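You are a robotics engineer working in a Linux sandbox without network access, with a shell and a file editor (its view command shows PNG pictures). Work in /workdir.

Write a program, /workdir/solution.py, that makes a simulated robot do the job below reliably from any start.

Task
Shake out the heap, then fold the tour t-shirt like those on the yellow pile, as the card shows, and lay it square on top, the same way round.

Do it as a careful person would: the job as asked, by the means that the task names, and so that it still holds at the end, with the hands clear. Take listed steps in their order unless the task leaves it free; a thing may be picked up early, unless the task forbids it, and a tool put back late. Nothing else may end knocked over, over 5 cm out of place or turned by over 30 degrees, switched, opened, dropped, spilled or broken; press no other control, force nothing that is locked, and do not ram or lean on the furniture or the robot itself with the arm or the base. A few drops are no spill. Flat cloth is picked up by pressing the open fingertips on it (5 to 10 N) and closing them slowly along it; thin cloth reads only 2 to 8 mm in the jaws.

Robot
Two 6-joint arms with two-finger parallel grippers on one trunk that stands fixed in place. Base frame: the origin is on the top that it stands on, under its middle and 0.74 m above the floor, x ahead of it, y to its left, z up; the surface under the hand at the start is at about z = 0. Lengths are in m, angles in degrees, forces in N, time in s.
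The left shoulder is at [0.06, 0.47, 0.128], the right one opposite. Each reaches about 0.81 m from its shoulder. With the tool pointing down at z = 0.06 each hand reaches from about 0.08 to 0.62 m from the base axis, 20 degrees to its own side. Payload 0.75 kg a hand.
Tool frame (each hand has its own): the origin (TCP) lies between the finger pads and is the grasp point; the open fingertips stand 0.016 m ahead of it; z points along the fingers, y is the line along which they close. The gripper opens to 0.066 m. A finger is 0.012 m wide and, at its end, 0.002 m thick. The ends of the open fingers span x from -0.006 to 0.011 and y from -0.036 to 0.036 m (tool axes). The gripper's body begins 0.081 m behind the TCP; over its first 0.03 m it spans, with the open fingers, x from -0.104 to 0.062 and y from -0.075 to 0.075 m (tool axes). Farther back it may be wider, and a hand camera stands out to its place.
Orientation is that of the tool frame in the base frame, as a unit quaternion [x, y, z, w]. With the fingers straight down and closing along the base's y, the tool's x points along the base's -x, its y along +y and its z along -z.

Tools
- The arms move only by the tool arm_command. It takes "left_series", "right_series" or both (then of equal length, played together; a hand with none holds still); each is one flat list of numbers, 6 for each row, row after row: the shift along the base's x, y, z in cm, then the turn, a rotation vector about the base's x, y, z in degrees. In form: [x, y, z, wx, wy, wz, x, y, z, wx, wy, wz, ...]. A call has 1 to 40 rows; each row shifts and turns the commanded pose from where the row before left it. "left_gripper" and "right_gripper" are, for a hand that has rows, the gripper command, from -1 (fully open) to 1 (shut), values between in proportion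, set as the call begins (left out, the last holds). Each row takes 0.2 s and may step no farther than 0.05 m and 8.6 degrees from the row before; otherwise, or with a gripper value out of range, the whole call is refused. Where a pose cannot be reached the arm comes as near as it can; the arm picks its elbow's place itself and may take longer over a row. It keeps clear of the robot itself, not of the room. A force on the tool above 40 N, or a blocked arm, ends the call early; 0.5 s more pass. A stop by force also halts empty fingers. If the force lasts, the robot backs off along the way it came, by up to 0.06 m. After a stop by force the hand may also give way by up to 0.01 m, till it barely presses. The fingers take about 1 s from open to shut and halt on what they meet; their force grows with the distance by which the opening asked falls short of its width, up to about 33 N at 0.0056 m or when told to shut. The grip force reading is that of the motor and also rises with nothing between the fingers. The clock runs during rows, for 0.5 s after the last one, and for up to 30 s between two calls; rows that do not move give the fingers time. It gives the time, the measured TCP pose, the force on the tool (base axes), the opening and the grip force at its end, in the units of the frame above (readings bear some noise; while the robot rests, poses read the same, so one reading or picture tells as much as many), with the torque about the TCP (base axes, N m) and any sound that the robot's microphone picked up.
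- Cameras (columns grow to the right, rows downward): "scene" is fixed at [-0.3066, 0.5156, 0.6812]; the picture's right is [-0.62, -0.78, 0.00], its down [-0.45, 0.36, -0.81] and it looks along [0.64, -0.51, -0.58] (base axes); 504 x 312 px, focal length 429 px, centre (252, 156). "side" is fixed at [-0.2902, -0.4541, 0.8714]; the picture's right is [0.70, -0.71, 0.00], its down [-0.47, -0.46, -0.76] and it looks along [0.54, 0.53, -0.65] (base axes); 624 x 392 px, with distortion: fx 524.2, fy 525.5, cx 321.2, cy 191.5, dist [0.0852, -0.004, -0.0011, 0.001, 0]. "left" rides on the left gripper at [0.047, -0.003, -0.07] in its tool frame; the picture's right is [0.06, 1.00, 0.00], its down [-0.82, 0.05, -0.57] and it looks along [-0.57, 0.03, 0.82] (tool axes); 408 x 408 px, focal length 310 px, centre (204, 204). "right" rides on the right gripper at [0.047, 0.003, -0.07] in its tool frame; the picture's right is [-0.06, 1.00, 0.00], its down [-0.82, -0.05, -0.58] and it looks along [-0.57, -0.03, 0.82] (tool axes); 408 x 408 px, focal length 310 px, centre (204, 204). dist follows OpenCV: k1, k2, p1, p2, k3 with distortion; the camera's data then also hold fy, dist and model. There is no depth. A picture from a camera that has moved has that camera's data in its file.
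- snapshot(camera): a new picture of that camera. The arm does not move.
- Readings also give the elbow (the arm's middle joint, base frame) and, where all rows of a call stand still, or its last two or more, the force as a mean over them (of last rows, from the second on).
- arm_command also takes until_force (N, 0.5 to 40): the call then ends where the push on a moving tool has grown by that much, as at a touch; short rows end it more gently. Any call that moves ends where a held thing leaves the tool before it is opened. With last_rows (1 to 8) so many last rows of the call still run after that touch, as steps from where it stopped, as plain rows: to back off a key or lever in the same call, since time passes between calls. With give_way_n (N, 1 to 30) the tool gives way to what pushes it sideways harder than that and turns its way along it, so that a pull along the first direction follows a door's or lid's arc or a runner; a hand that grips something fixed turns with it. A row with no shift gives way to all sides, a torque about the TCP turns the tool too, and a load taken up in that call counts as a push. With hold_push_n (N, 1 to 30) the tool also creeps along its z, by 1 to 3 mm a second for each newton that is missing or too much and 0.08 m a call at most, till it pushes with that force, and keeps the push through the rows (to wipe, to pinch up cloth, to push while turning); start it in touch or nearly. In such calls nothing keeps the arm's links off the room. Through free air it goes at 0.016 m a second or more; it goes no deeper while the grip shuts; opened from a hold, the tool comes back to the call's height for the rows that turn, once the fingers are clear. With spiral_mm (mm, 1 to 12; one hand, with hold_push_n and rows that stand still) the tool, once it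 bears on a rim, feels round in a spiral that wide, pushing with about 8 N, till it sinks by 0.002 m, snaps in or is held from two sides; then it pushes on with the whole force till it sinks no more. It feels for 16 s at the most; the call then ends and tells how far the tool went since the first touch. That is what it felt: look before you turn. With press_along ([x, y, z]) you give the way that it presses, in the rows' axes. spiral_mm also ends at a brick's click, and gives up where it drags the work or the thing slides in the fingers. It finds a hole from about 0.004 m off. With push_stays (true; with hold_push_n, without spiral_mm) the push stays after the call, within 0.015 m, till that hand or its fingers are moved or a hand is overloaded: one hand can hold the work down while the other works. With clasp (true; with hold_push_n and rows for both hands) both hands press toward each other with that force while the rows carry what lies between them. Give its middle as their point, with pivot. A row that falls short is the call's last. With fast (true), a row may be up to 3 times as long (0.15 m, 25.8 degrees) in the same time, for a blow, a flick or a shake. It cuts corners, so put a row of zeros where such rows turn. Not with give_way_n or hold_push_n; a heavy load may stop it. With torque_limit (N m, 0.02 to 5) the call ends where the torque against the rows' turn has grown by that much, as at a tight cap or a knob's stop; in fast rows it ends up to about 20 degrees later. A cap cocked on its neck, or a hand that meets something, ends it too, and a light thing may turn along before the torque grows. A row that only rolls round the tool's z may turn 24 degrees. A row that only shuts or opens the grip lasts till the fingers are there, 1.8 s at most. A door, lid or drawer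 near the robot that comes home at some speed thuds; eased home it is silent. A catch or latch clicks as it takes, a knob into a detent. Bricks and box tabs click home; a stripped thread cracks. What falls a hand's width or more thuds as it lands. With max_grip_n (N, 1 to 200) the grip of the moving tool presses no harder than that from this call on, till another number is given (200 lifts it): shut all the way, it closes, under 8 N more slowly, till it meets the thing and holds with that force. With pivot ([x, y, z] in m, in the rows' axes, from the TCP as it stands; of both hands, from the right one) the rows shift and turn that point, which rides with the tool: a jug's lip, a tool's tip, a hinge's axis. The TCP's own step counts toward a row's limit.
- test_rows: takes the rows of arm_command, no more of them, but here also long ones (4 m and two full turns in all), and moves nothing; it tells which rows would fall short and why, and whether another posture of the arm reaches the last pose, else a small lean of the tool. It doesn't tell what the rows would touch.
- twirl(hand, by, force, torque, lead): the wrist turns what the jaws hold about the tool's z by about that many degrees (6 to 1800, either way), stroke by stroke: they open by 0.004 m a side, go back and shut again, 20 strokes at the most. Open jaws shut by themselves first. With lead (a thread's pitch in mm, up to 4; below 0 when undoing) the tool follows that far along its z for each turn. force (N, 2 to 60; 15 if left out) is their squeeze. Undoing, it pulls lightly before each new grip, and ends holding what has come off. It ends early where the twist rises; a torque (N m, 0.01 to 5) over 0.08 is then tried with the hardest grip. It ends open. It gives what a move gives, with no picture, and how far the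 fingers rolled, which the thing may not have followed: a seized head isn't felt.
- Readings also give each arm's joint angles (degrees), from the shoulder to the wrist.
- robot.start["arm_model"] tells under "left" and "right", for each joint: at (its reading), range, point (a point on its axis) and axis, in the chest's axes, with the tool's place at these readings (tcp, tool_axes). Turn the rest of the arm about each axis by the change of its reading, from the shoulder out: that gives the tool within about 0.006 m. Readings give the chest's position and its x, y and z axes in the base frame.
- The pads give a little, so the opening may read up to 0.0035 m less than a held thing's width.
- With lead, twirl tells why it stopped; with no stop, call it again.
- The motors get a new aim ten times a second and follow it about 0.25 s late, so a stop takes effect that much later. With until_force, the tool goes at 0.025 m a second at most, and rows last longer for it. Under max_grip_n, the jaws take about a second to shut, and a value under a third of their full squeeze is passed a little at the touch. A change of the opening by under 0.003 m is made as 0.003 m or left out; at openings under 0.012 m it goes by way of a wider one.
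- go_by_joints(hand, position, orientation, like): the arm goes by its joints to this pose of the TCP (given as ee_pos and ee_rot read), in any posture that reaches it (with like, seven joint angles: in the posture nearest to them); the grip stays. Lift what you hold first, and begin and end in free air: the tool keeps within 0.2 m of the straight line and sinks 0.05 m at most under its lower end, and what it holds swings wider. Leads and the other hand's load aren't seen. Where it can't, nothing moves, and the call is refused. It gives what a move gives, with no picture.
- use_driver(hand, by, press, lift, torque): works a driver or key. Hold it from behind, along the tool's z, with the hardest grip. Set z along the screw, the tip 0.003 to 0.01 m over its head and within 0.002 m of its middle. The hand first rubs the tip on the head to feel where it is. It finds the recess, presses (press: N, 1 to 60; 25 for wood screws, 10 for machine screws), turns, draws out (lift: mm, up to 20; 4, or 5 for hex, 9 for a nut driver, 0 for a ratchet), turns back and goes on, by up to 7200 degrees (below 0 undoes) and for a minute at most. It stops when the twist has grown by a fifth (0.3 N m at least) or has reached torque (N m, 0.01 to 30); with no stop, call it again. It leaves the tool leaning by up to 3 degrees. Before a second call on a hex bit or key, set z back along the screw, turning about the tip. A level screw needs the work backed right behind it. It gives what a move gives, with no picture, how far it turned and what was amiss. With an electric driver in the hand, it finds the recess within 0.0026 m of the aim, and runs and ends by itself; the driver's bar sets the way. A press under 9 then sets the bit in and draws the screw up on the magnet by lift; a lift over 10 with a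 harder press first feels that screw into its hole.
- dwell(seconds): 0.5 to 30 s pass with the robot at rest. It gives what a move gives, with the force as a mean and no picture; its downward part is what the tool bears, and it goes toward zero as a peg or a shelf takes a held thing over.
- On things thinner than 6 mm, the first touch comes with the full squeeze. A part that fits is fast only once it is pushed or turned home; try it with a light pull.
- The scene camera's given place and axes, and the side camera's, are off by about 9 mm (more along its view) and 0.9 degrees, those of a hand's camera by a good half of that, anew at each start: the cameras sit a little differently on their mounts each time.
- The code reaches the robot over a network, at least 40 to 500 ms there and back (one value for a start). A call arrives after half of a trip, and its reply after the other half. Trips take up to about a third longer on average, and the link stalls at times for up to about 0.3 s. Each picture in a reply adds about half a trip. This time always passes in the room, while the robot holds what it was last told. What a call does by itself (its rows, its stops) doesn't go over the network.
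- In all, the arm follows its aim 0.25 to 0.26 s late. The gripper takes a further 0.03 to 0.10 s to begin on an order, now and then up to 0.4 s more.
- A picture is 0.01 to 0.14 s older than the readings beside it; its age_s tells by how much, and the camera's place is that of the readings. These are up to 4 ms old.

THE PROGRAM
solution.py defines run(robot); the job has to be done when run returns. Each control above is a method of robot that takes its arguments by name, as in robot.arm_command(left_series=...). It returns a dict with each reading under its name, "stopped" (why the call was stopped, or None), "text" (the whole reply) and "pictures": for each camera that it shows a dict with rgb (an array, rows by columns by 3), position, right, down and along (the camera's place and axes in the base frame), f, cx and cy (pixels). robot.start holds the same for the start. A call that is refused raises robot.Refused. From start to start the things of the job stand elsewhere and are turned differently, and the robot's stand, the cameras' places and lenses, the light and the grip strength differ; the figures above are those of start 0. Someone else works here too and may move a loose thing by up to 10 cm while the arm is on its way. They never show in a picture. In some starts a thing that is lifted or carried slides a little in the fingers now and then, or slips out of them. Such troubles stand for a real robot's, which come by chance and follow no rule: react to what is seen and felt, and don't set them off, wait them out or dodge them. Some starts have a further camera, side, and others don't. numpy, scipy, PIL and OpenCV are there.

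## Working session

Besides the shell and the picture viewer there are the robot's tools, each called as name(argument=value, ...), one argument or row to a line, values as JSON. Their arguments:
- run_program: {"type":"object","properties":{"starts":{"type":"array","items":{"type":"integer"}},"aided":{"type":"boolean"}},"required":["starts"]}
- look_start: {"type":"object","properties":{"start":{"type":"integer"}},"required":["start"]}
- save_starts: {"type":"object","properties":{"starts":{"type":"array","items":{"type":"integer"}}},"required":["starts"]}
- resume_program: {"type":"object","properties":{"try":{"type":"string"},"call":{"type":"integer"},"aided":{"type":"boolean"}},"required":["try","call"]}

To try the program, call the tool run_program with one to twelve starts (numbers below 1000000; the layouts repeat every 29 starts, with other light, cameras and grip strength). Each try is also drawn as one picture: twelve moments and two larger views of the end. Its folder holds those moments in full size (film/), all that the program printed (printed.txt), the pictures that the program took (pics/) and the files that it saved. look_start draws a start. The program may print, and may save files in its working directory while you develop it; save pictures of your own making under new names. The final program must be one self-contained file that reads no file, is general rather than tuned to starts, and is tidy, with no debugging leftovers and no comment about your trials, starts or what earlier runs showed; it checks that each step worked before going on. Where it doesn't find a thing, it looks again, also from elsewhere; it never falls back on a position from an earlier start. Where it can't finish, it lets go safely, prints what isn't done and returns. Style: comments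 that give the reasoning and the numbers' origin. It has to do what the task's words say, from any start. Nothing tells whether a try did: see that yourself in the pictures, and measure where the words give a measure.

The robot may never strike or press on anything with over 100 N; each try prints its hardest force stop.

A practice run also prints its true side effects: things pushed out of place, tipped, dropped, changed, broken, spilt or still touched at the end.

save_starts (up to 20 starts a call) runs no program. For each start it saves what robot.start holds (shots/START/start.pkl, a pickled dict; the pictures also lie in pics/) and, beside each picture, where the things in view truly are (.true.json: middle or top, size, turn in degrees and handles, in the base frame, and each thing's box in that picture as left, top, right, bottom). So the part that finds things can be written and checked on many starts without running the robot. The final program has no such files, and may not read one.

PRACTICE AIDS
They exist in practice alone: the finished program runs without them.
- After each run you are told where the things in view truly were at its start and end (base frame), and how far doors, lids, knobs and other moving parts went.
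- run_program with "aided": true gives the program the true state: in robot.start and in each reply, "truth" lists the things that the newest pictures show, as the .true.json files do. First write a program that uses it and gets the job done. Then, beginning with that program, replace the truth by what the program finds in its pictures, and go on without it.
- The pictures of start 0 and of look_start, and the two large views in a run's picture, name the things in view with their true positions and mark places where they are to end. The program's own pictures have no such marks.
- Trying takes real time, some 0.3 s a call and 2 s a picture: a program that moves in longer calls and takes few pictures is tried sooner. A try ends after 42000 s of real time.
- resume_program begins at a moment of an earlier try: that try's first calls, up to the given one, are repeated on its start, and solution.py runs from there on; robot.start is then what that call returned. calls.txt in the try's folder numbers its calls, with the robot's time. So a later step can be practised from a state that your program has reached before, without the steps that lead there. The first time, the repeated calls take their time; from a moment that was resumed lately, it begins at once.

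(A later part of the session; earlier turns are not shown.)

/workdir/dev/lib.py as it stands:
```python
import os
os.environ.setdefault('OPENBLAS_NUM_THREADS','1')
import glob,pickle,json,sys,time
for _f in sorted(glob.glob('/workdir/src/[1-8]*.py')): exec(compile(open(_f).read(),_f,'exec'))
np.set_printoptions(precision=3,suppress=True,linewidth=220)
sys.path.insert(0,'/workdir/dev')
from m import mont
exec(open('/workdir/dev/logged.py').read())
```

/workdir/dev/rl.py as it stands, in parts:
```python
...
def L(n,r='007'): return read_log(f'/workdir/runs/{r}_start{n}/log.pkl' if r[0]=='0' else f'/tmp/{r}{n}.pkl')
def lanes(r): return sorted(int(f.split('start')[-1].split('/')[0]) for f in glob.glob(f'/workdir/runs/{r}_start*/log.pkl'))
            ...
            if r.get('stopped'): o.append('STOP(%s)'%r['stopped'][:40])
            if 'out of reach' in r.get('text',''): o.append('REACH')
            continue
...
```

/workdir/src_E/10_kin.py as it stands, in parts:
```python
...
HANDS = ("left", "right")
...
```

```bash
cd /workdir; cp -r src src_E2 2>/dev/null; cd dev; python3 - <<'E'
from rl import *
E=[]
for r in ('009','010','011','021'):
    for n in lanes(r):
        for k,t,w,a,rep in L(n,r):
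            if k=='note' and a[0]=='cal': E+=[rep['errors'][h][:6] for h in HANDS]; break
E=np.array(E); print(E.min(0),E.max(0),E.std(0))
s=pickle.load(open('/workdir/shots/0/start.pkl','rb')); print({h:[(j['range'],j['axis']) for j in s['arm_model'][h]['joints']] if 'joints' in s['arm_model'][h] else s['arm_model'][h] for h in HANDS})
E
sed -n 1,200p fake.py
```

```text
[-1.443 -0.352 -0.196 -5.84  -2.79  -5.033] [1.973 0.31  0.13  6.886 3.887 3.604] [0.618 0.156 0.084 2.138 1.238 1.589]
{'left': {'at': [35.3, -16.83, 0.01, 85.27, -0.02, 112.48, 35.12], 'range': [[-175.0, 175.0], [-104.0, 70.0], [0.0, 0.0], [2.0, 178.0], [-175.0, 175.0], [-105.0, 126.0], [-175.0, 175.0]], 'point': [[0.06, 0.47, -0.048], [0.06, 0.47, 0.0], [0.06, 0.47, 0.0], [0.0356, 0.4872, 0.3044], [0.1875, 0.3798, 0.3779], [0.2634, 0.326, 0.4146], [0.262, 0.327, 0.3099]], 'axis': [[0.0, 0.0, -1.0], [0.5779, 0.8161, 0.0], [0.0, 0.0, 0.0], [0.5779, 0.8161, 0.0], [-0.7591, 0.5375, -0.3674], [0.5778, 0.8162, 0.0003], [0.0131, -0.0096, 0.9999]], 'slides': [False, False, False, False, False, False, False], 'tcp': [0.2608, 0.3279, 0.2149], 'tool_axes': [[-0.9999, 0.0021, 0.0123], [0.0022, 1.0, 0.0096], [-0.0123, 0.0096, -0.9999]]}, 'right': {'at': [0.02, -3.69, 0.0, 99.32, 0.04, 85.5, -0.28], 'range': [[-175.0, 175.0], [-104.0, 70.0], [0.0, 0.0], [2.0, 178.0], [-175.0, 175.0], [-105.0, 126.0], [-175.0, 175.0]], 'point': [[0.06, -0.47, -0.048], [0.06, -0.47, 0.0], [0.06, -0.47, 0.0], [0.1001, -0.47, 0.3032], [0.2991, -0.4699, 0.2836], [0.3987, -0.4699, 0.2738], [0.3966, -0.4698, 0.1691]], 'axis': [[0.0, 0.0, 1.0], [-0.0003, 1.0, 0.0], [0.0, 0.0, 0.0], [-0.0003, 1.0, 0.0], [0.9952, 0.0003, -0.098], [-0.0002, 1.0, 0.0006], [-0.0196, 0.0006, -0.9998]], 'slides': [False, False, False, False, False, False, False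], 'tcp': [0.3948, -0.4698, 0.0741], 'tool_axes': [[-0.9998, -0.0043, 0.0188], [-0.0043, 1.0, 0.0007], [-0.0188, 0.0006, -0.9998]]}}
"""Fake robot round the stand-in cloth."""
from lib import *
from cloth import Cloth,raster,normals,PAT
from scipy.spatial.transform import Slerp
class Refused(Exception): pass
def box(c,R,h):
    v=np.array([[i,j,k] for i in(-1,1) for j in(-1,1) for k in(-1,1)])*h@R.T+c
    return v,np.array([[0,1,3],[0,3,2],[4,6,7],[4,7,5],[0,4,5],[0,5,1],[2,3,7],[2,7,6],[0,2,6],[0,6,4],[1,5,7],[1,7,3]])
def rod(a,b,r):
    z=unit(b-a); x=unit(np.cross(z,[.3,.1,1.01])); return box((a+b)/2,np.c_[x,np.cross(z,x),z],[r,r,length(b-a)/2])
def things(n):
    d={}
    for f in sorted(glob.glob(f'/workdir/shots/{n}/pics/*.true.json')):
        for t in json.load(open(f))['things']:
            k=t['name']
            if k not in d or (k.startswith('folded') and t['centre'][2]>d[k]['centre'][2]): d[k]=t
    r=np.random.default_rng(n)
    if 'folding card' not in d: d['folding card']=dict(name='folding card',centre=[r.uniform(.59,.64),r.uniform(-.13,.06),.133] if n!=22 else [-.4,0,.133],yaw=r.uniform(-100,-80))
    return d
def segdist(a,b,c,d):
    t=np.linspace(0,1,7)[:,None]; p=a+(b-a)*t; r=p-c; e=d-c; return length(r-np.clip(r@e/(e@e+1e-12),0,1)[:,None]*e).min()
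class Fake:
    Refused=Refused
    def __init__(s,n,seed=0,aided=True,side=True,film=False,flat=None,miss=0,**kw):
        s.rng=rng=np.random.default_rng(seed*100+n); s.st=st=pickle.load(open(f'/workdir/shots/{n}/start.pkl','rb')); s.th=things(n); s.aided=aided; s.miss=miss
        s.c=c=kw.get("cloth") or Cloth(**kw); s.t=0; s.lat=.15; s.warn={}; s.grabs=[]; s.film=[] if film else None; s.tf=0
        p=s.th['folded tour t-shirt']; s.pile=np.array(p['centre'][:2]),p['yaw']; k=s.th['folding card']; s.card=np.array(k['centre'][:2]),k['yaw']
        c.BOX.np[:7]=[*s.pile[0],*toward(p['yaw'])[:2],.10-.012,.115-.012,.04-.012]
        s.cmd={h:(np.array(st[h+'_ee_pos']),Rotation.from_quat(st[h+'_ee_rot']).as_matrix()) for h in HANDS}
        s.q={h:joints(h,*s.cmd[h]) for h in HANDS}; s.hist={h:[s.q[h]]*8 for h in HANDS}; s.w={h:.066 for h in HANDS}; s.wt=dict(s.w); s.pin={h:None for h in HANDS}; s.f={h:0 for h in HANDS}
        s.now={h:links(h,s.q[h]) for h in HANDS}
        g=cv2.resize(rng.normal(size=(60,700)).astype(np.float32),(1400,1400),interpolation=cv2.INTER_CUBIC); s.woodtex=1+.035*g.T
        s.cast={k:np.exp(rng.normal(size=3)*.03)*rng.uniform(.8,1.15) for k in('left','right','scene','side')}
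        s.cams=[k for k in st['pictures'] if side or k!='side']
        if flat is not None: c.flat(*flat); c.run(30)
        else:
            hc=np.array(s.th['tour t-shirt']['centre'][:2]); c.flat((0,0),rng.uniform(0,360),rng.choice([-1,1])); i=rng.integers(len(c.T)); c.x[:,:2]+=hc-c.x[c.T[i],:2].mean(0); bx=c.BOX.np[0]; c.BOX.np[0]=9
            tri,w,_=c.cast(np.r_[hc,1],np.r_[hc,-1]); now=(c.x[c.T[tri]]*w[...,None]).sum(1)
            for d,T in(((0,0,.55),1),((0,0,0),1.),((0,0,-.43),.8)):
                m=int(T*250); c.pins(tri,w,now,now+d,m); c.run(m); now=now+d
            c.NC.np[1]=0; c.run(150); c.x[:,:2]+=hc-c.x[:,:2].mean(0); c.BOX.np[0]=bx
        s.start=s.reply(); s.start['pictures']={k:s.picture(k) for k in s.cams}
    def truth(s):
        c=s.c; x=c.x.astype(float); m=np.zeros((400,400),np.uint8)
        for t in np.round((x[c.T][...,:2]-x[:,:2].mean(0))*500+200).astype(np.int32): cv2.fillConvexPoly(m,t,1)
        return [dict(name='tour t-shirt',centre=x.mean(0).tolist(),top_z=x[:,2].max(),own_corners=x[c.corners].tolist(),neck=x[c.neckv].mean(0).tolist(),lies_open=m.sum()*4e-6/(c.area/c.layers))]+[s.th[k] for k in('folded tour t-shirt','folding card')]
    def reply(s):
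        r={'time_s':round(s.t,1),'stopped':None,'text':'','pictures':{},'left_joint angles':[0]*7,'right_joint angles':[0]*7}
        for h in HANDS:
            _,_,p,R=s.now[h]; r[h+'_ee_pos']=p.tolist(); r[h+'_ee_rot']=Rotation.from_matrix(R).as_quat().tolist(); r[h+'_force']=[0,0,s.f[h]]
            r[h+'_width']=max(s.w[h],0 if s.pin[h] is None else .002); r[h+'_gripper_force']=25. if s.w[h]<.001 else 0.
        if s.aided: r['truth']=s.truth()
        return r
    def note(s,k,v):
        if v>s.warn.get(k,(0,))[0]: s.warn[k]=(round(float(v),3),round(s.t,1))
    def caps(s,h):
        e,w,p,R=s.now[h]; L=lambda *v:p+R@v
        return [(SHOULDER[h],e,.04),(e,w,.035),(w,L(0,0,-.11),.04),(L(0,-.055,-.1),L(0,.055,-.1),.022),(L(.045,0,-.075),L(-.085,0,-.1),.02),(L(0,0,-.07),L(0,0,-.01),.012)]
    def check(s):
        C={h:s.caps(h) for h in HANDS}; R=rz(s.card[1])
        for h in HANDS:
            for i,(a,b,r) in enumerate(C[h]):
                if i: s.note(h+' post',r+.025-segdist(a,b,np.zeros(3),UP)); s.note(h+' table',r-min(a[2],b[2]))
                if i>2: s.note(h+' own base',r+.07-segdist(a,b,SHOULDER[h]*[1,1,0],SHOULDER[h]))
                p=(np.linspace(a,b,4)-at(s.card[0],0))@R; d=np.c_[abs(p[:,0])-.21,(abs(p[:,1])-.0965*(1-p[:,2]/.265))*.94,p[:,2]-.265]; s.note(h+' card',r-length(np.maximum(d,0)).min())
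        for a,b,r in C['left'][1:]:
            for c,d,q in C['right'][1:]: s.note('arms',r+q-segdist(a,b,c,d))
    def grab(s,h):
        _,_,p,R=s.now[h]; w=s.w[h]; c=s.c; got=[]
        for x in(-.003,.007):
            for y in(-1,1): got.append(c.cast(p+R@[x,y*w/2,-.03],p+R@[x,y*w/2,TIP+.003])[:2])
            got.append(c.cast(p+R@[x,-w/2,.006],p+R@[x,w/2,.006])[:2])
        if sum(len(g[0]) for g in got)==0 or p[2]<.03:
            for x in(-.003,.007):
                for y in np.linspace(0,1,8)[::-1]:
                    g=[c.cast(p+R@[x,k*y*w/2,-.03],p+R@[x,k*y*w/2,TIP+.003])[:2] for k in(-1,1)]
                    if sum(len(a[0]) for a in g):
                        if y<1: got+=g
                        break
        tri=np.concatenate([g[0] for g in got])[:60]; W=np.vstack([g[1] for g in got])[:60]
        if len(tri):
            u=(c.uv[c.T[tri]]*W[...,None]).sum(1); from scipy.cluster.hierarchy import fclusterdata
            g=fclusterdata(np.vstack([u,u[:1]]),.06,'distance')[:-1]; s.grabs.append('%s%s'%(h[0].upper(),''.join('(%d,%d)'%tuple(u[g==k].mean(0)*100) for k in set(g))))
        if len(tri) and s.rng.random()>=s.miss: s.pin[h]=[tri,W,((c.x[c.T[tri]]*W[...,None]).sum(1)-p)@R,w]
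    def pinpos(s,h):
        tri,W,l,w0=s.pin[h]; _,_,p,R=s.now[h]; k=s.w[h]/w0; k2=.15+.85*k
        q=np.c_[l[:,0],l[:,1]*k2,TIP-.002+(l[:,2]-TIP+.002)*(.7+.3*k)]@R.T+p; q[:,2]=np.maximum(q[:,2],.002); return q
    def step(s,aim=None):
        c=s.c; old={h:s.pinpos(h) for h in HANDS if s.pin[h]}
        for h in HANDS:
            s.hist[h]=s.hist[h][1:]+[aim[h] if aim and h in aim else s.hist[h][-1]]; s.q[h]=s.q[h]+(s.hist[h][0]-s.q[h])*.18
            e,w,p,R=links(h,s.q[h]); s.w[h]+=np.clip(s.wt[h]-s.w[h],-.00132,.00132); low=(p+fingertips(R,s.w[h]))[:,2].min()
            s.f[h]=max(-low,0)*1700; s.note(h+' force',s.f[h]-20); s.now[h]=e,w,p+UP*max(-low,0),R
            if s.pin[h] and s.wt[h]>.004 and s.w[h]>.012: s.pin[h]=None; s.damp=12
        H=[h for h in HANDS if s.pin[h]]
        if H: c.pins(np.concatenate([s.pin[h][0] for h in H]),np.vstack([s.pin[h][1] for h in H]),np.vstack([old[h] for h in H]),np.vstack([s.pinpos(h) for h in H]),5)
        else: c.NC.np[1]=0
        if len(H)==2:
            a,b=[(c.uv[c.T[s.pin[h][0]]]*s.pin[h][1][...,None]).sum(1) for h in H]; s.note('overstretch',length(s.now['left'][2]-s.now['right'][2])-length(a[:,None]-b).min()-.03)
        ob=[(np.zeros(3),UP,.025),(np.zeros(3),UP*.001,.05),(at(SHOULDER['left'],-.02),at(SHOULDER['left'],.03),.085)]+[k for h in HANDS for k in s.caps(h)[2:5]]
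        R=rz(s.card[1]); ob+=[(at(s.card[0],z)-R[:,0]*.18,at(s.card[0],z)+R[:,0]*.18,r) for z,r in((.02,.085),(.12,.05),(.2,.025))]
        for i,(a,b,r) in enumerate(ob): c.OB.np[i]=[*a,*(b-a),r,1/((b-a)@(b-a))]
        c.NC.np[2]=len(ob)
        if getattr(s,'damp',0)>0:
            s.damp-=1; v=c.V.np; v*=np.minimum(1,.12/(length(v)+1e-9))[:,None]; c.PR.np[5]=0
            if not H:
                for _ in range(4): c.run(1); v*=np.minimum(1,.12/(length(v)+1e-9))[:,None]
                c.run(1); s.t+=.02; s.awake=25; return
        if H or abs(c.V.np).mean()>.0015 or s.t<.1 or getattr(s,'awake',0)>0: c.run(5); s.awake=25 if H else getattr(s,'awake',0)-1
        s.t+=.02
        if s.film is not None and s.t>s.tf and(H or s.awake>0): s.tf=s.t+s.fdt; s.film.append(s.overview())
    fdt=1.0
    def overview(s):
        ims=[]
        for pos,look in(((.3,.1,1.25),(.3001,.1,0)),((-.8,.1,.55),(.3,.1,.25))):
            z=unit(np.subtract(look,pos)); x=np.array([0,-1.,0]); im=s.render(np.array(pos),np.c_[x,np.cross(z,x),z],300,120,85,240,170,None); ims.append(im[...,::-1].clip(0,255).astype(np.uint8))
        im=np.vstack(ims); cv2.putText(im,'%.1f'%s.t,(2,12),0,.45,(255,255,255),1); return im
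    def idle(s,T):
        for _ in range(round(T/.02)): s.step()
    def test_rows(s,**k):
        s.idle(.1); return {'text':'every row is in reach','stopped':None}
    def arm_command(s,fast=False,**k):
        rows={h:np.reshape(k[h+'_series'],(-1,6)) for h in HANDS if h+'_series' in k}; n={len(r) for r in rows.values()}
        if len(n)!=1 or not 1<=max(n)<=40: raise Refused('rows')
        for h,r in rows.items():
            if length(r[:,:3]).max()>5*(3 if fast else 1) or length(r[:,3:]).max()>8.6*(3 if fast else 1): raise Refused('step')
            if h+'_gripper' in k:
                if abs(k[h+'_gripper'])>1: raise Refused('grip')
                s.wt[h]=(1-k[h+'_gripper'])*.033
                if s.wt[h]<.004 and s.w[h]>.01 and not s.pin[h]: s.grab(h)
        for i in range(max(n)):
            a={h:s.hist[h][-1] for h in rows}; b={}
            for h,r in rows.items():
                s.cmd[h]=s.cmd[h][0]+r[i,:3]/100,turn(r[i,3:])@s.cmd[h][1]; q=joints(h,*s.cmd[h]); b[h]=np.clip(q,JOINT_LOW,JOINT_HIGH)
                s.note(h+' short',length(links(h,b[h])[2]-s.cmd[h][0])-.003); s.note(h+' limit',abs(b[h]-q).max()); s.note(h+' jump',abs(b[h]-a[h]).max()-45)
            for j in range(10): s.step({h:a[h]+(b[h]-a[h])*(j+1)/10 for h in rows})
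            s.check()
        s.idle(.5); r=s.reply(); s.idle(s.lat); return r
    def snapshot(s,camera):
        r={'pictures':{camera:s.picture(camera)}}
        if s.aided: r['truth']=s.truth()
        s.idle(s.lat*1.5); return r
    def picture(s,k):
        d=dict(s.st['pictures'][k]); d.pop('dist',None); d.pop('fy',None)
        if k in HANDS:
            _,_,p,R=s.now[k]; d['position']=p+R@MOUNT[k][0]; d['right'],d['down'],d['along']=(R@MOUNT[k][1]).T
        u,_,vt=np.linalg.svd(np.column_stack([d['right'],d['down'],d['along']])); h,w=d['rgb'].shape[:2]
        im=s.render(np.array(d['position']),u@vt,d['f'],d['cx'],d['cy'],w,h,k)
        d['rgb']=(blur(im*s.cast[k],.7)+s.rng.normal(size=im.shape)*1.5).clip(0,255).astype(np.uint8); return d
    def render(s,pos,R,f,cx,cy,w,h,cam):
        c=s.c; parts=[(c.x.astype(float),c.T)]; Rp=rz(s.pile[1]); Rc=rz(s.card[1]); C=at(s.card[0],0)
        parts.append(box(at(s.pile[0],.02),Rp,[.099,.115,.02]))
        parts.append((np.array([[i*.21,j*.0965,0 if j else .265] for j in(-1,0,1) for i in(-1,1)])@Rc.T+C,np.array([[0,1,3],[0,3,2],[2,3,5],[2,5,4]])))
        parts+=[rod(np.zeros(3),UP*.7,.018),rod(np.zeros(3),UP*.04,.042)]
        for k in HANDS:
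            e,wr,p,A=s.now[k]; parts+=[rod(at(SHOULDER[k],0),at(SHOULDER[k],.1),.075),rod(SHOULDER[k],e,.03),rod(e,wr,.025)]
            if k!=cam: parts+=[rod(wr,p-A[:,2]*.1,.03),box(p-A[:,2]*.1,A,[.025,.07,.018]),box(p+A@[-.02,0,-.095],A,[.08,.02,.018])]
            for y in(-1,1):
                o=max(s.w[k],.002)/2; parts.append((np.array([[-.004,y*o,TIP],[.008,y*o,TIP],[.016,y*o,-.05],[-.02,y*o,-.05],[0,y*(o+.025),-.05]])@A.T+p,np.array([[0,1,2],[0,2,3],[1,2,4],[0,1,4],[0,3,4]])))
        off=np.cumsum([0]+[len(v) for v,_ in parts]); X=np.vstack([v for v,_ in parts]); T=np.vstack([t+o for (_,t),o in zip(parts,off)]); kind=np.concatenate([[i]*len(t) for i,(_,t) in enumerate(parts)])
        p=(X-pos)@R; iz=np.where(p[:,2]>.005,1/np.maximum(p[:,2],.005),-1); ID,u,v,z=raster(p[:,:2]*f*abs(iz)[:,None]+[cx-.5,cy-.5],iz,T,w,h)
        yy,xx=np.mgrid[:h,:w]; d=np.dstack([(xx-cx+.5)/f,(yy-cy+.5)/f,np.ones((h,w))])@R.T; g=pos+d*(-pos[2]/np.minimum(d[...,2],-1e-4))[...,None]
        on=(g[...,0]>-.08)&(g[...,0]<.72)&(g[...,1]>-.85)&(g[...,1]<.55)
        im=np.where(on[...,None],cv2.remap(s.woodtex,((g[...,0]+.2)*900).astype(np.float32),((g[...,1]+.9)*900).astype(np.float32),1)[...,None]*[168,122,80],[95.,84,78])
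        m=ID>=0; t=ID[m]; W=np.c_[1-u[m]-v[m],u[m],v[m]]; fn=normals(X,T); vn=np.zeros_like(X)
        for j in range(3): np.add.at(vn,c.T[:,j],fn[:len(c.T)])
        k=kind[t]; col=np.tile([42.,40,40],(len(t),1)); n=fn[t]; cl=k==0; tc=c.T[t[cl]]; n[cl]=unit(unit((unit(vn)[tc]*W[cl,:,None]).sum(1))+.7*n[cl]); n*=-np.sign((n*d[m]).sum(1))[:,None]
        Y=np.array([198.,136,48]); col[k<2]=Y; col[k==2]=[215,205,200]
        def ink(sel,r,ok):
            i=np.nonzero(sel)[0]; col[i[ok&(r<.04)]]=[70,55,45]; col[i[ok&(r<.012)]]=[215,195,165]
        uv=(c.uv[tc]*W[cl,:,None]).sum(1); out=(fn[t[cl]]*d[m][cl]).sum(1)<0; ink(cl,length(uv-[0,c.pat['print_v']]),(c.TF[t[cl]]>0)&out); col[np.nonzero(cl)[0][~out]]*=1-.2*(c.layers-1)
        P=((X[T[t[k==1]]]*W[k==1,:,None]).sum(1)-at(s.pile[0],0))@Rp; ink(k==1,length(P[:,:2]-[0,-.032]),P[:,2]>.039)
        im[m]=col*(.5+.5*np.maximum(n@unit([.25,.3,.9]),0))[:,None]
        return im
```

```bash
cd /workdir/dev; cat xe.py; echo ------; cat xh2.py; echo -----; cat r27.py; ls -la ../runs | grep -E '01[2-9]|020'
```

```text
STATE='/workdir/st/h18.pkl'; SLACK=.015
def experiment(J):
    class B: lie=Lie(*J.V['b'])
    E=J.V['size']-.002; S=Stacker(J); A=J.arms; g=.070; J.hands.pinch=lambda s:0
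    m=S.lift(B,E,g); lg=J.hands.let_go
    def lg2(*a,**k):
        if A.holds('left'): shot(J,'jaw lay',*HANDS); shot(J,'lift','scene','side'); J.save('down')
        lg(*a,**k)
    J.hands.let_go=lg2
    S.hanging=lambda:(shot(J,'hang',*J.eyes.fixed),J.save('hang')); S.lay(m,E,E-g); end(J,S); J.save('laid')
------
def mm(x): return (np.asarray(x)*1e3).round().astype(int).tolist()
class Counted(Logged):
    n=0
    def put(s,kind,a,r):
        if kind!='start': s.n+=1
        Logged.put(s,kind,a,r)
def restore(robot,path):
    D=pickle.load(open(path,'rb')); R=Counted(robot); R.n=D['n']; start=dict(robot.start); start['pictures']={k:None for k in D['errors']}; R.start=start
    if 'left_ee_pos' not in start: start.update(D['reply'])
    J=Job(R); A=J.arms; A.calibration.errors=D['errors']; J.eyes.wood=D['wood']; A.aim=D['aim']; A.opening=D['opening']; A.update_poses(); J.hands.pinched,J.hands.held=D['pinched'],D['held']
    p=D['pile']; P=Pile.__new__(Pile); P.lie=Lie(p['origin'],p['way']); P.width,P.length,P.height=p['size']; P.label=p['label']; T=Table.__new__(Table); T.pile=P; T.space=p['space'].astype(np.float32); T.layout=Lie(*p['layout'])
    card=(T.space<0)&~P.mask(.02)&(GRID[...,0]>.4)&(abs(GRID[...,1])<.4); foot=GRID[::4,::4][card[::4,::4]]
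    T.room=Room([at(q+(.34*z,0),z) for z in np.arange(0,.28,.018) for q in foot]+[at(q,P.height) for q in GRID[::4,::4][P.mask(0)[::4,::4]]]); J.table=T; A.room=T.room
    R.note('cal',fit=(0,0),errors=D['errors'],wood=D['wood']); R.note('pile',**p); J.V=D['V']; J.R=R
    def save(name):
        pickle.dump({**D,'n':R.n,'aim':A.aim,'opening':A.opening,'pinched':J.hands.pinched,'held':J.hands.held,'V':J.V,'reply':{k:v for k,v in A.reply.items() if k!='pictures'}},open(name+'.pkl','wb')); print('saved',name,R.n,'t%.0f'%R.t)
    J.save=save; return J
def shot(J,tag,*cams):
    J.eyes.snap(*cams); J.R.note('look',tag,truth=J.R.truth.get('tour t-shirt'),pose=dict(J.arms.pose),w={h:J.arms.width(h) for h in HANDS})
def look(J,tag,z=BUNDLE_EDGE):
    p=J.look(z); shot(J,tag,*J.eyes.fixed); return p
def measured(J,h):
    r=J.arms.reply; return J.arms.calibration.true_tool(h,np.array(r[h+'_ee_pos'],float),Rotation.from_quat(r[h+'_ee_rot']).as_matrix())
def end(J,S):
    try: r=S.misses(); print('off%s th%d out%s'%(mm(r[0]),r[1]*1e3,mm(r[2])))
    except Trouble as x: print(x)
    shot(J,'end',*J.eyes.fixed)
def run(robot):
    import traceback
    cv2.setNumThreads(1); np.set_printoptions(precision=3,suppress=True,linewidth=200)
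    try: experiment(restore(robot,STATE))
    except Exception: print(traceback.format_exc()[-700:])
-----
# r27.py round "[starts]" : stack pinch, hang, release
from r5 import *
r=sys.argv[1]; rows=[]
def gam(im): im=im[...,::-1].astype(np.float32); return (255*(im/im.max())**.7).astype(np.uint8)
for n in eval(sys.argv[2]):
    G=L(n,r); C=Calibration(['left','right','scene','side']); ims=[]; state=None; 
    p0=[e[4] for e in G if e[0]=='note' and e[3][0]=='pile'][0]; l=Lie(p0['origin'],p0['way'])
    i0=max(i for i,e in enumerate(G) if e[0]=='note' and e[3][0]=='pinch'); tag='pinch'
    C.errors=[e[4] for e in G if e[0]=='note' and e[3][0]=='cal'][0]['errors']
    for k,t,w,a,rep in G[i0:]:
        if k=='note':
            if a[0]=='release':
                tag='rel'; print(n,'release',{h:(np.r_[l.local((p[:3]+TIP*axes_of(h,p)[:,2])[:2]),p[2]-.041]*1e3).round() for h,p in rep['pose'].items()},rep['w'])
            if a[0]=='look' and a[1]=='hang':
                t=rep['truth']; f=lambda x:np.c_[l.local(np.array(x)[:,:2]),np.array(x)[:,2]-.041].__mul__(1e3).round().astype(int).tolist()
                print(n,'hang corners',f(t['corners']),'own',f(t['own_corners']),'neck',f([t['neck']]),{h:(np.r_[l.local((p[:3]+TIP*axes_of(h,p)[:,2])[:2]),(p[:3]+TIP*axes_of(h,p)[:,2])[2]-.041]*1e3).round() for h,p in rep['pose'].items()})
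        if k=='arm_command':
            if tag=='rel': break
            tag='hang'
        if k=='snapshot':
            p=C.correct(Picture(a['camera'],rep['pictures'][a['camera']]))
            if p.name in HANDS: im=gam(p.rgb[40:380,34:374])
            elif p.name=='scene' or tag=='hang':
                c=np.r_[l.origin,.07] if tag=='rel' else np.r_[l.place((0,-.12)),.17]; u=p.project(c); k=.17*p.lens[0,0]/length(c-p.pos); im=gam(cv2.getRectSubPix(p.rgb,(int(2*k),int(2*k)),tuple(map(float,u))))
            else: continue
            im=cv2.resize(im,(285,285),interpolation=cv2.INTER_CUBIC); cv2.putText(im,'%d %s %s'%(n,tag,p.name),(3,18),0,.6,(255,255,255),2); ims.append(im)
    rows.append(np.hstack((ims+[ims[0]*0]*7)[:7]))
cv2.imwrite('/workdir/view/a.jpg',np.vstack(rows))
drwxr-xr-x  4 agent agent 4096 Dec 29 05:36 012_start1
drwxr-xr-x  3 agent agent 4096 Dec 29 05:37 013_start1
drwxr-xr-x  4 agent agent 4096 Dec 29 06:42 014_start21
drwxr-xr-x  4 agent agent 4096 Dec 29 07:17 015_start21
drwxr-xr-x  4 agent agent 4096 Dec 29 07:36 016_start21
drwxr-xr-x  4 agent agent 4096 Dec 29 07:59 017_start21
drwxr-xr-x  4 agent agent 4096 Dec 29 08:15 018_start21
drwxr-xr-x  4 agent agent 4096 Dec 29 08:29 019_start21
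drwxr-xr-x  4 agent agent 4096 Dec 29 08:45 020_start0
drwxr-xr-x  4 agent agent 4096 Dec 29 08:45 020_start28
```

```bash
cd /workdir/dev; python3 r25.py 021 "[34,39,45,36]"
```

```text
34 size [0.207 0.232 0.039] corners [[73, 95, 12], [-103, 66, 19], [-77, -142, 10], [104, -127, 20]] own [[-1, 80, 11], [17, 63, 16], [-25, -24, 13], [62, 10, 12]] neck [[-10, 78, 18]] top 43
39 size [0.209 0.231 0.036] corners [[-94, 67, 16], [-78, -125, 14], [125, -117, 11], [70, 98, 10]] own [[-10, 74, 18], [67, 46, 11], [-19, 4, 15], [57, 2, 16]] neck [[3, 66, 35]] top 49
45 size [0.207 0.231 0.037] corners [[70, 104, 21], [-100, 92, 12], [-96, -121, 9], [106, -111, 12]] own [[-23, 75, 17], [18, 69, 9], [-16, -10, 10], [33, -14, 9]] neck [[-17, 88, 16]] top 49
36 size [0.207 0.231 0.036] corners [[-78, 85, 6], [-93, -114, 18], [105, -123, 7], [95, 84, 28]] own [[1, 90, 17], [30, 75, 19], [-38, 18, 22], [62, 27, 12]] neck [[-10, 91, 19]] top 54
```

View /workdir/view/a.jpg

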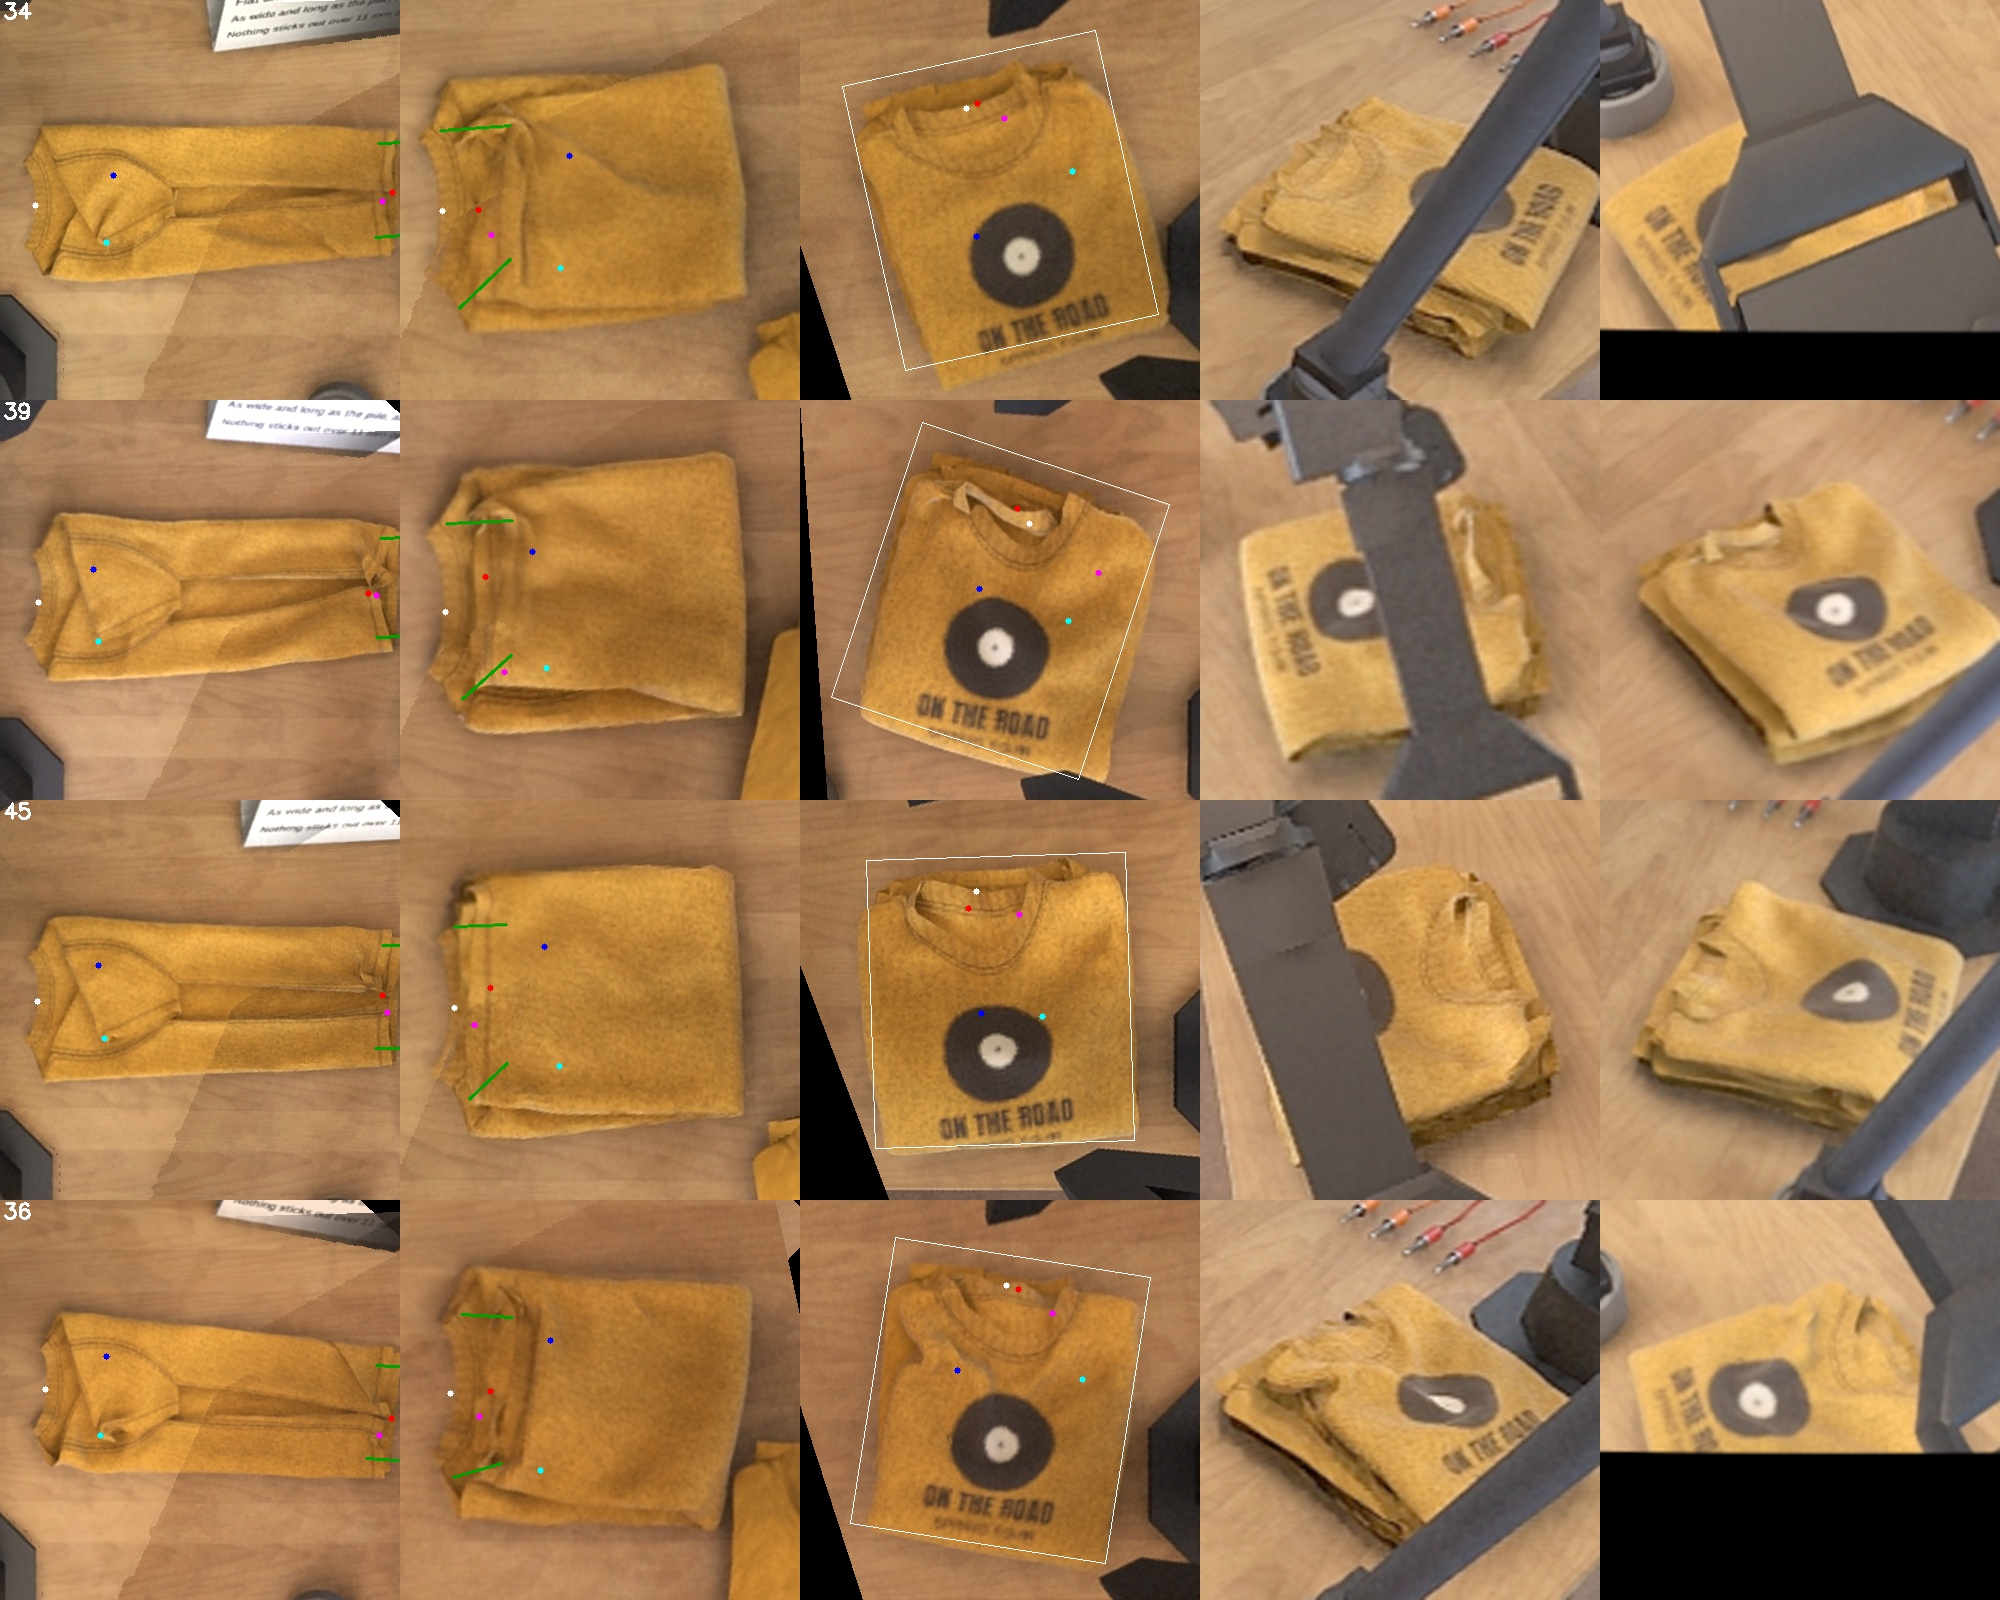

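```bash
cd /workdir/dev; python3 - <<'E'
from rl import *
for r in ('010','011','021'):
    for n in lanes(r):
        tp=0
        for k,t,w,a,rep in L(n,r):
            if k=='arm_command' and ('out of reach' in rep['text'] or rep['stopped']):
                rows=len(list(a.values())[0])//6
                print(r,n,'t%.0f'%t,'rows',rows,'dt%.1f'%(t-tp),repr(rep['text'][:rep['text'].find('time_s')][:230]))
            tp=t
E
```

```text
010 3 t249 rows 22 dt5.9 ''
010 23 t276 rows 18 dt4.9 ''
010 28 t167 rows 16 dt4.1 ''
010 28 t176 rows 16 dt4.3 ''
010 28 t215 rows 14 dt2.3 ''
011 2 t99 rows 16 dt4.7 ''
011 6 t214 rows 20 dt5.7 ''
011 8 t74 rows 9 dt2.9 ''
011 8 t76 rows 4 dt1.5 ''
011 8 t169 rows 4 dt2.2 ''
021 46 t256 rows 15 dt2.7 ''
021 49 t81 rows 22 dt1.9 ''
021 49 t83 rows 4 dt1.9 ''
021 49 t86 rows 16 dt1.1 ''
021 49 t129 rows 9 dt9.5 ''
021 49 t146 rows 35 dt2.7 ''
021 49 t147 rows 4 dt1.6 ''
021 49 t154 rows 10 dt1.8 ''
021 49 t173 rows 34 dt7.6 ''
021 54 t340 rows 1 dt1.7 ''
021 57 t328 rows 11 dt3.3 ''
```

```bash
cd /workdir/dev; python3 - <<'E'
from rl import *
for r in ('010','011','021'):
    for n in lanes(r):
        tp=0
        for k,t,w,a,rep in L(n,r):
            if k=='arm_command' and ('out of reach' in rep['text'] or rep['stopped']):
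                rows=len(list(a.values())[0])//6
                print(r,n,'t%.0f'%t,'rows',rows,'dt%.1f'%(t-tp),[l[:210] for l in rep['text'].split('\n') if 'reach' in l or 'stopped' in l])
            tp=t
E
```

```text
010 3 t249 rows 22 dt5.9 ['stopped in row 20 (left hand): the arm was blocked (hand on the other arm); the commanded pose is now the measured one']
010 23 t276 rows 18 dt4.9 ['stopped in row 16 (left hand): the arm was blocked (hand on the other arm); the commanded pose is now the measured one']
010 28 t167 rows 16 dt4.1 ['stopped in row 14 (left hand): the arm was blocked (hand on the other arm); the commanded pose is now the measured one']
010 28 t176 rows 16 dt4.3 ["left hand out of reach, approached as far as the arm can: row 14 (row 14: the arm would meet the robot's body; short by 0.013 m and 0.0 degrees)"]
010 28 t215 rows 14 dt2.3 ['right hand out of reach, approached as far as the arm can: row 7 (row 7: joint 5 at its end (1 is at the shoulder); short by 0.02 m and 2.0 degrees)']
011 2 t99 rows 16 dt4.7 ["left hand out of reach, approached as far as the arm can: row 14 (row 14: the arm would meet the robot's body; short by 0.021 m and 0.0 degrees)"]
011 6 t214 rows 20 dt5.7 ['stopped in row 17 (left hand): the arm was blocked (arm near the other arm); the commanded pose is now the measured one']
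011 8 t74 rows 9 dt2.9 ["left hand out of reach, approached as far as the arm can: row 6 (row 6: the arm would meet the robot's body; short by 0.007 m and 0.0 degrees)"]
011 8 t76 rows 4 dt1.5 ["left hand out of reach, approached as far as the arm can: row 4 (row 4: the arm would meet the robot's body; short by 0.004 m and 0.0 degrees)"]
011 8 t169 rows 4 dt2.2 ['stopped in row 4 (left hand): the force on the tool passed its limit at 40 N (the readings are from after the stop); the commanded pose is now the measured one']
021 46 t256 rows 15 dt2.7 ['left hand out of reach, approached as far as the arm can: row 8 (row 8: joint 5 at its end (1 is at the shoulder); short by 0.005 m and 0.0 degrees)']
021 49 t81 rows 22 dt1.9 ['right hand out of reach, approached as far as the arm can: row 6 (row 6: joint 5 at its end (1 is at the shoulder); short by 0.006 m and 2.0 degrees)']
021 49 t83 rows 4 dt1.9 ['right hand out of reach, approached as far as the arm can: row 2 (row 2: joint 5 at its end (1 is at the shoulder); short by 0.022 m and 0.0 degrees)']
021 49 t86 rows 16 dt1.1 ['left hand out of reach, approached as far as the arm can: row 2 (row 2: joint 5 at its end (1 is at the shoulder); short by 0.021 m and 16.0 degrees)']
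021 49 t129 rows 9 dt9.5 ['stopped in row 8 (right hand): the force on the tool passed its limit at 40 N (the readings are from after the stop); the commanded pose is now the measured one']
021 49 t146 rows 35 dt2.7 ['left hand out of reach, approached as far as the arm can: row 9 (row 9: joint 4 at its end (1 is at the shoulder); short by 0.011 m and 2.0 degrees)']
021 49 t147 rows 4 dt1.6 ['left hand out of reach, approached as far as the arm can: row 3 (row 3: joint 4 at its end (1 is at the shoulder); short by 0.018 m and 1.0 degrees)']
021 49 t154 rows 10 dt1.8 ['right hand out of reach, approached as far as the arm can: row 6 (row 6: joint 6 at its end (1 is at the shoulder); short by 0.013 m and 14.0 degrees)']
021 49 t173 rows 34 dt7.6 ['stopped in row 34 (left hand): the force on the tool passed its limit at 47 N (the readings are from after the stop); the commanded pose is now the measured one']
021 54 t340 rows 1 dt1.7 ['stopped in row 1 (left hand): the held thing left the tool; the commanded pose is now the measured one']
021 57 t328 rows 11 dt3.3 ['stopped in row 10 (left hand): the held thing left the tool; the commanded pose is now the measured one']
```

```bash
cd /workdir/dev; python3 - <<'E'
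from rl import *
for r in ('007','009','010','011','021'):
    o=[]
    for n in lanes(r):
        T={}; first=None; H=[]
        for k,t,w,a,rep in L(n,r):
            if k=='note':
                if a[0]=='pinch' and first is None: first=t
                continue
            for x in rep.get('truth') or []:
                if x['name']=='tour t-shirt':
                    if first is None: H.append(x['centre'][:2])
                elif 'centre' in x: T.setdefault((x['name'],round(x['centre'][2],2) if x['name'].startswith('folded') else 0),[]).append(x['centre'][:2])
        m={k[0][:6]:round(1e3*np.ptp(v,axis=0).max()) for k,v in T.items() if k[0].startswith('fold') and np.ptp(v,axis=0).max()>.002}
        o.append('%d:h%.0f%s'%(n,1e3*np.ptp(H,axis=0).max(),m or ''))
    print(r,*o)
E
```

```text
007 0:h5 1:h2 2:h2 3:h3 4:h4 5:h1 6:h2 8:h4 11:h12 18:h2 21:h3 28:h4
009 0:h7 1:h3 2:h2 3:h3 5:h5 6:h1{'foldin': 4} 8:h4{'foldin': 13} 11:h9{'foldin': 2} 18:h2 21:h6 23:h4 28:h5
010 0:h7 1:h3{'foldin': 2} 2:h2 3:h4 5:h6 6:h1 8:h5 11:h9{'folded': 4} 18:h1 21:h5 23:h4 28:h4
011 0:h6 1:h1 2:h2 3:h3 4:h5 6:h1 8:h4 11:h10{'folded': 2} 18:h1 21:h4 23:h4 28:h4
021 29:h3 34:h1 36:h1 39:h1 41:h4 42:h7 43:h5 45:h1 46:h1 49:h4 54:h3{'folded': 2} 57:h3
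```

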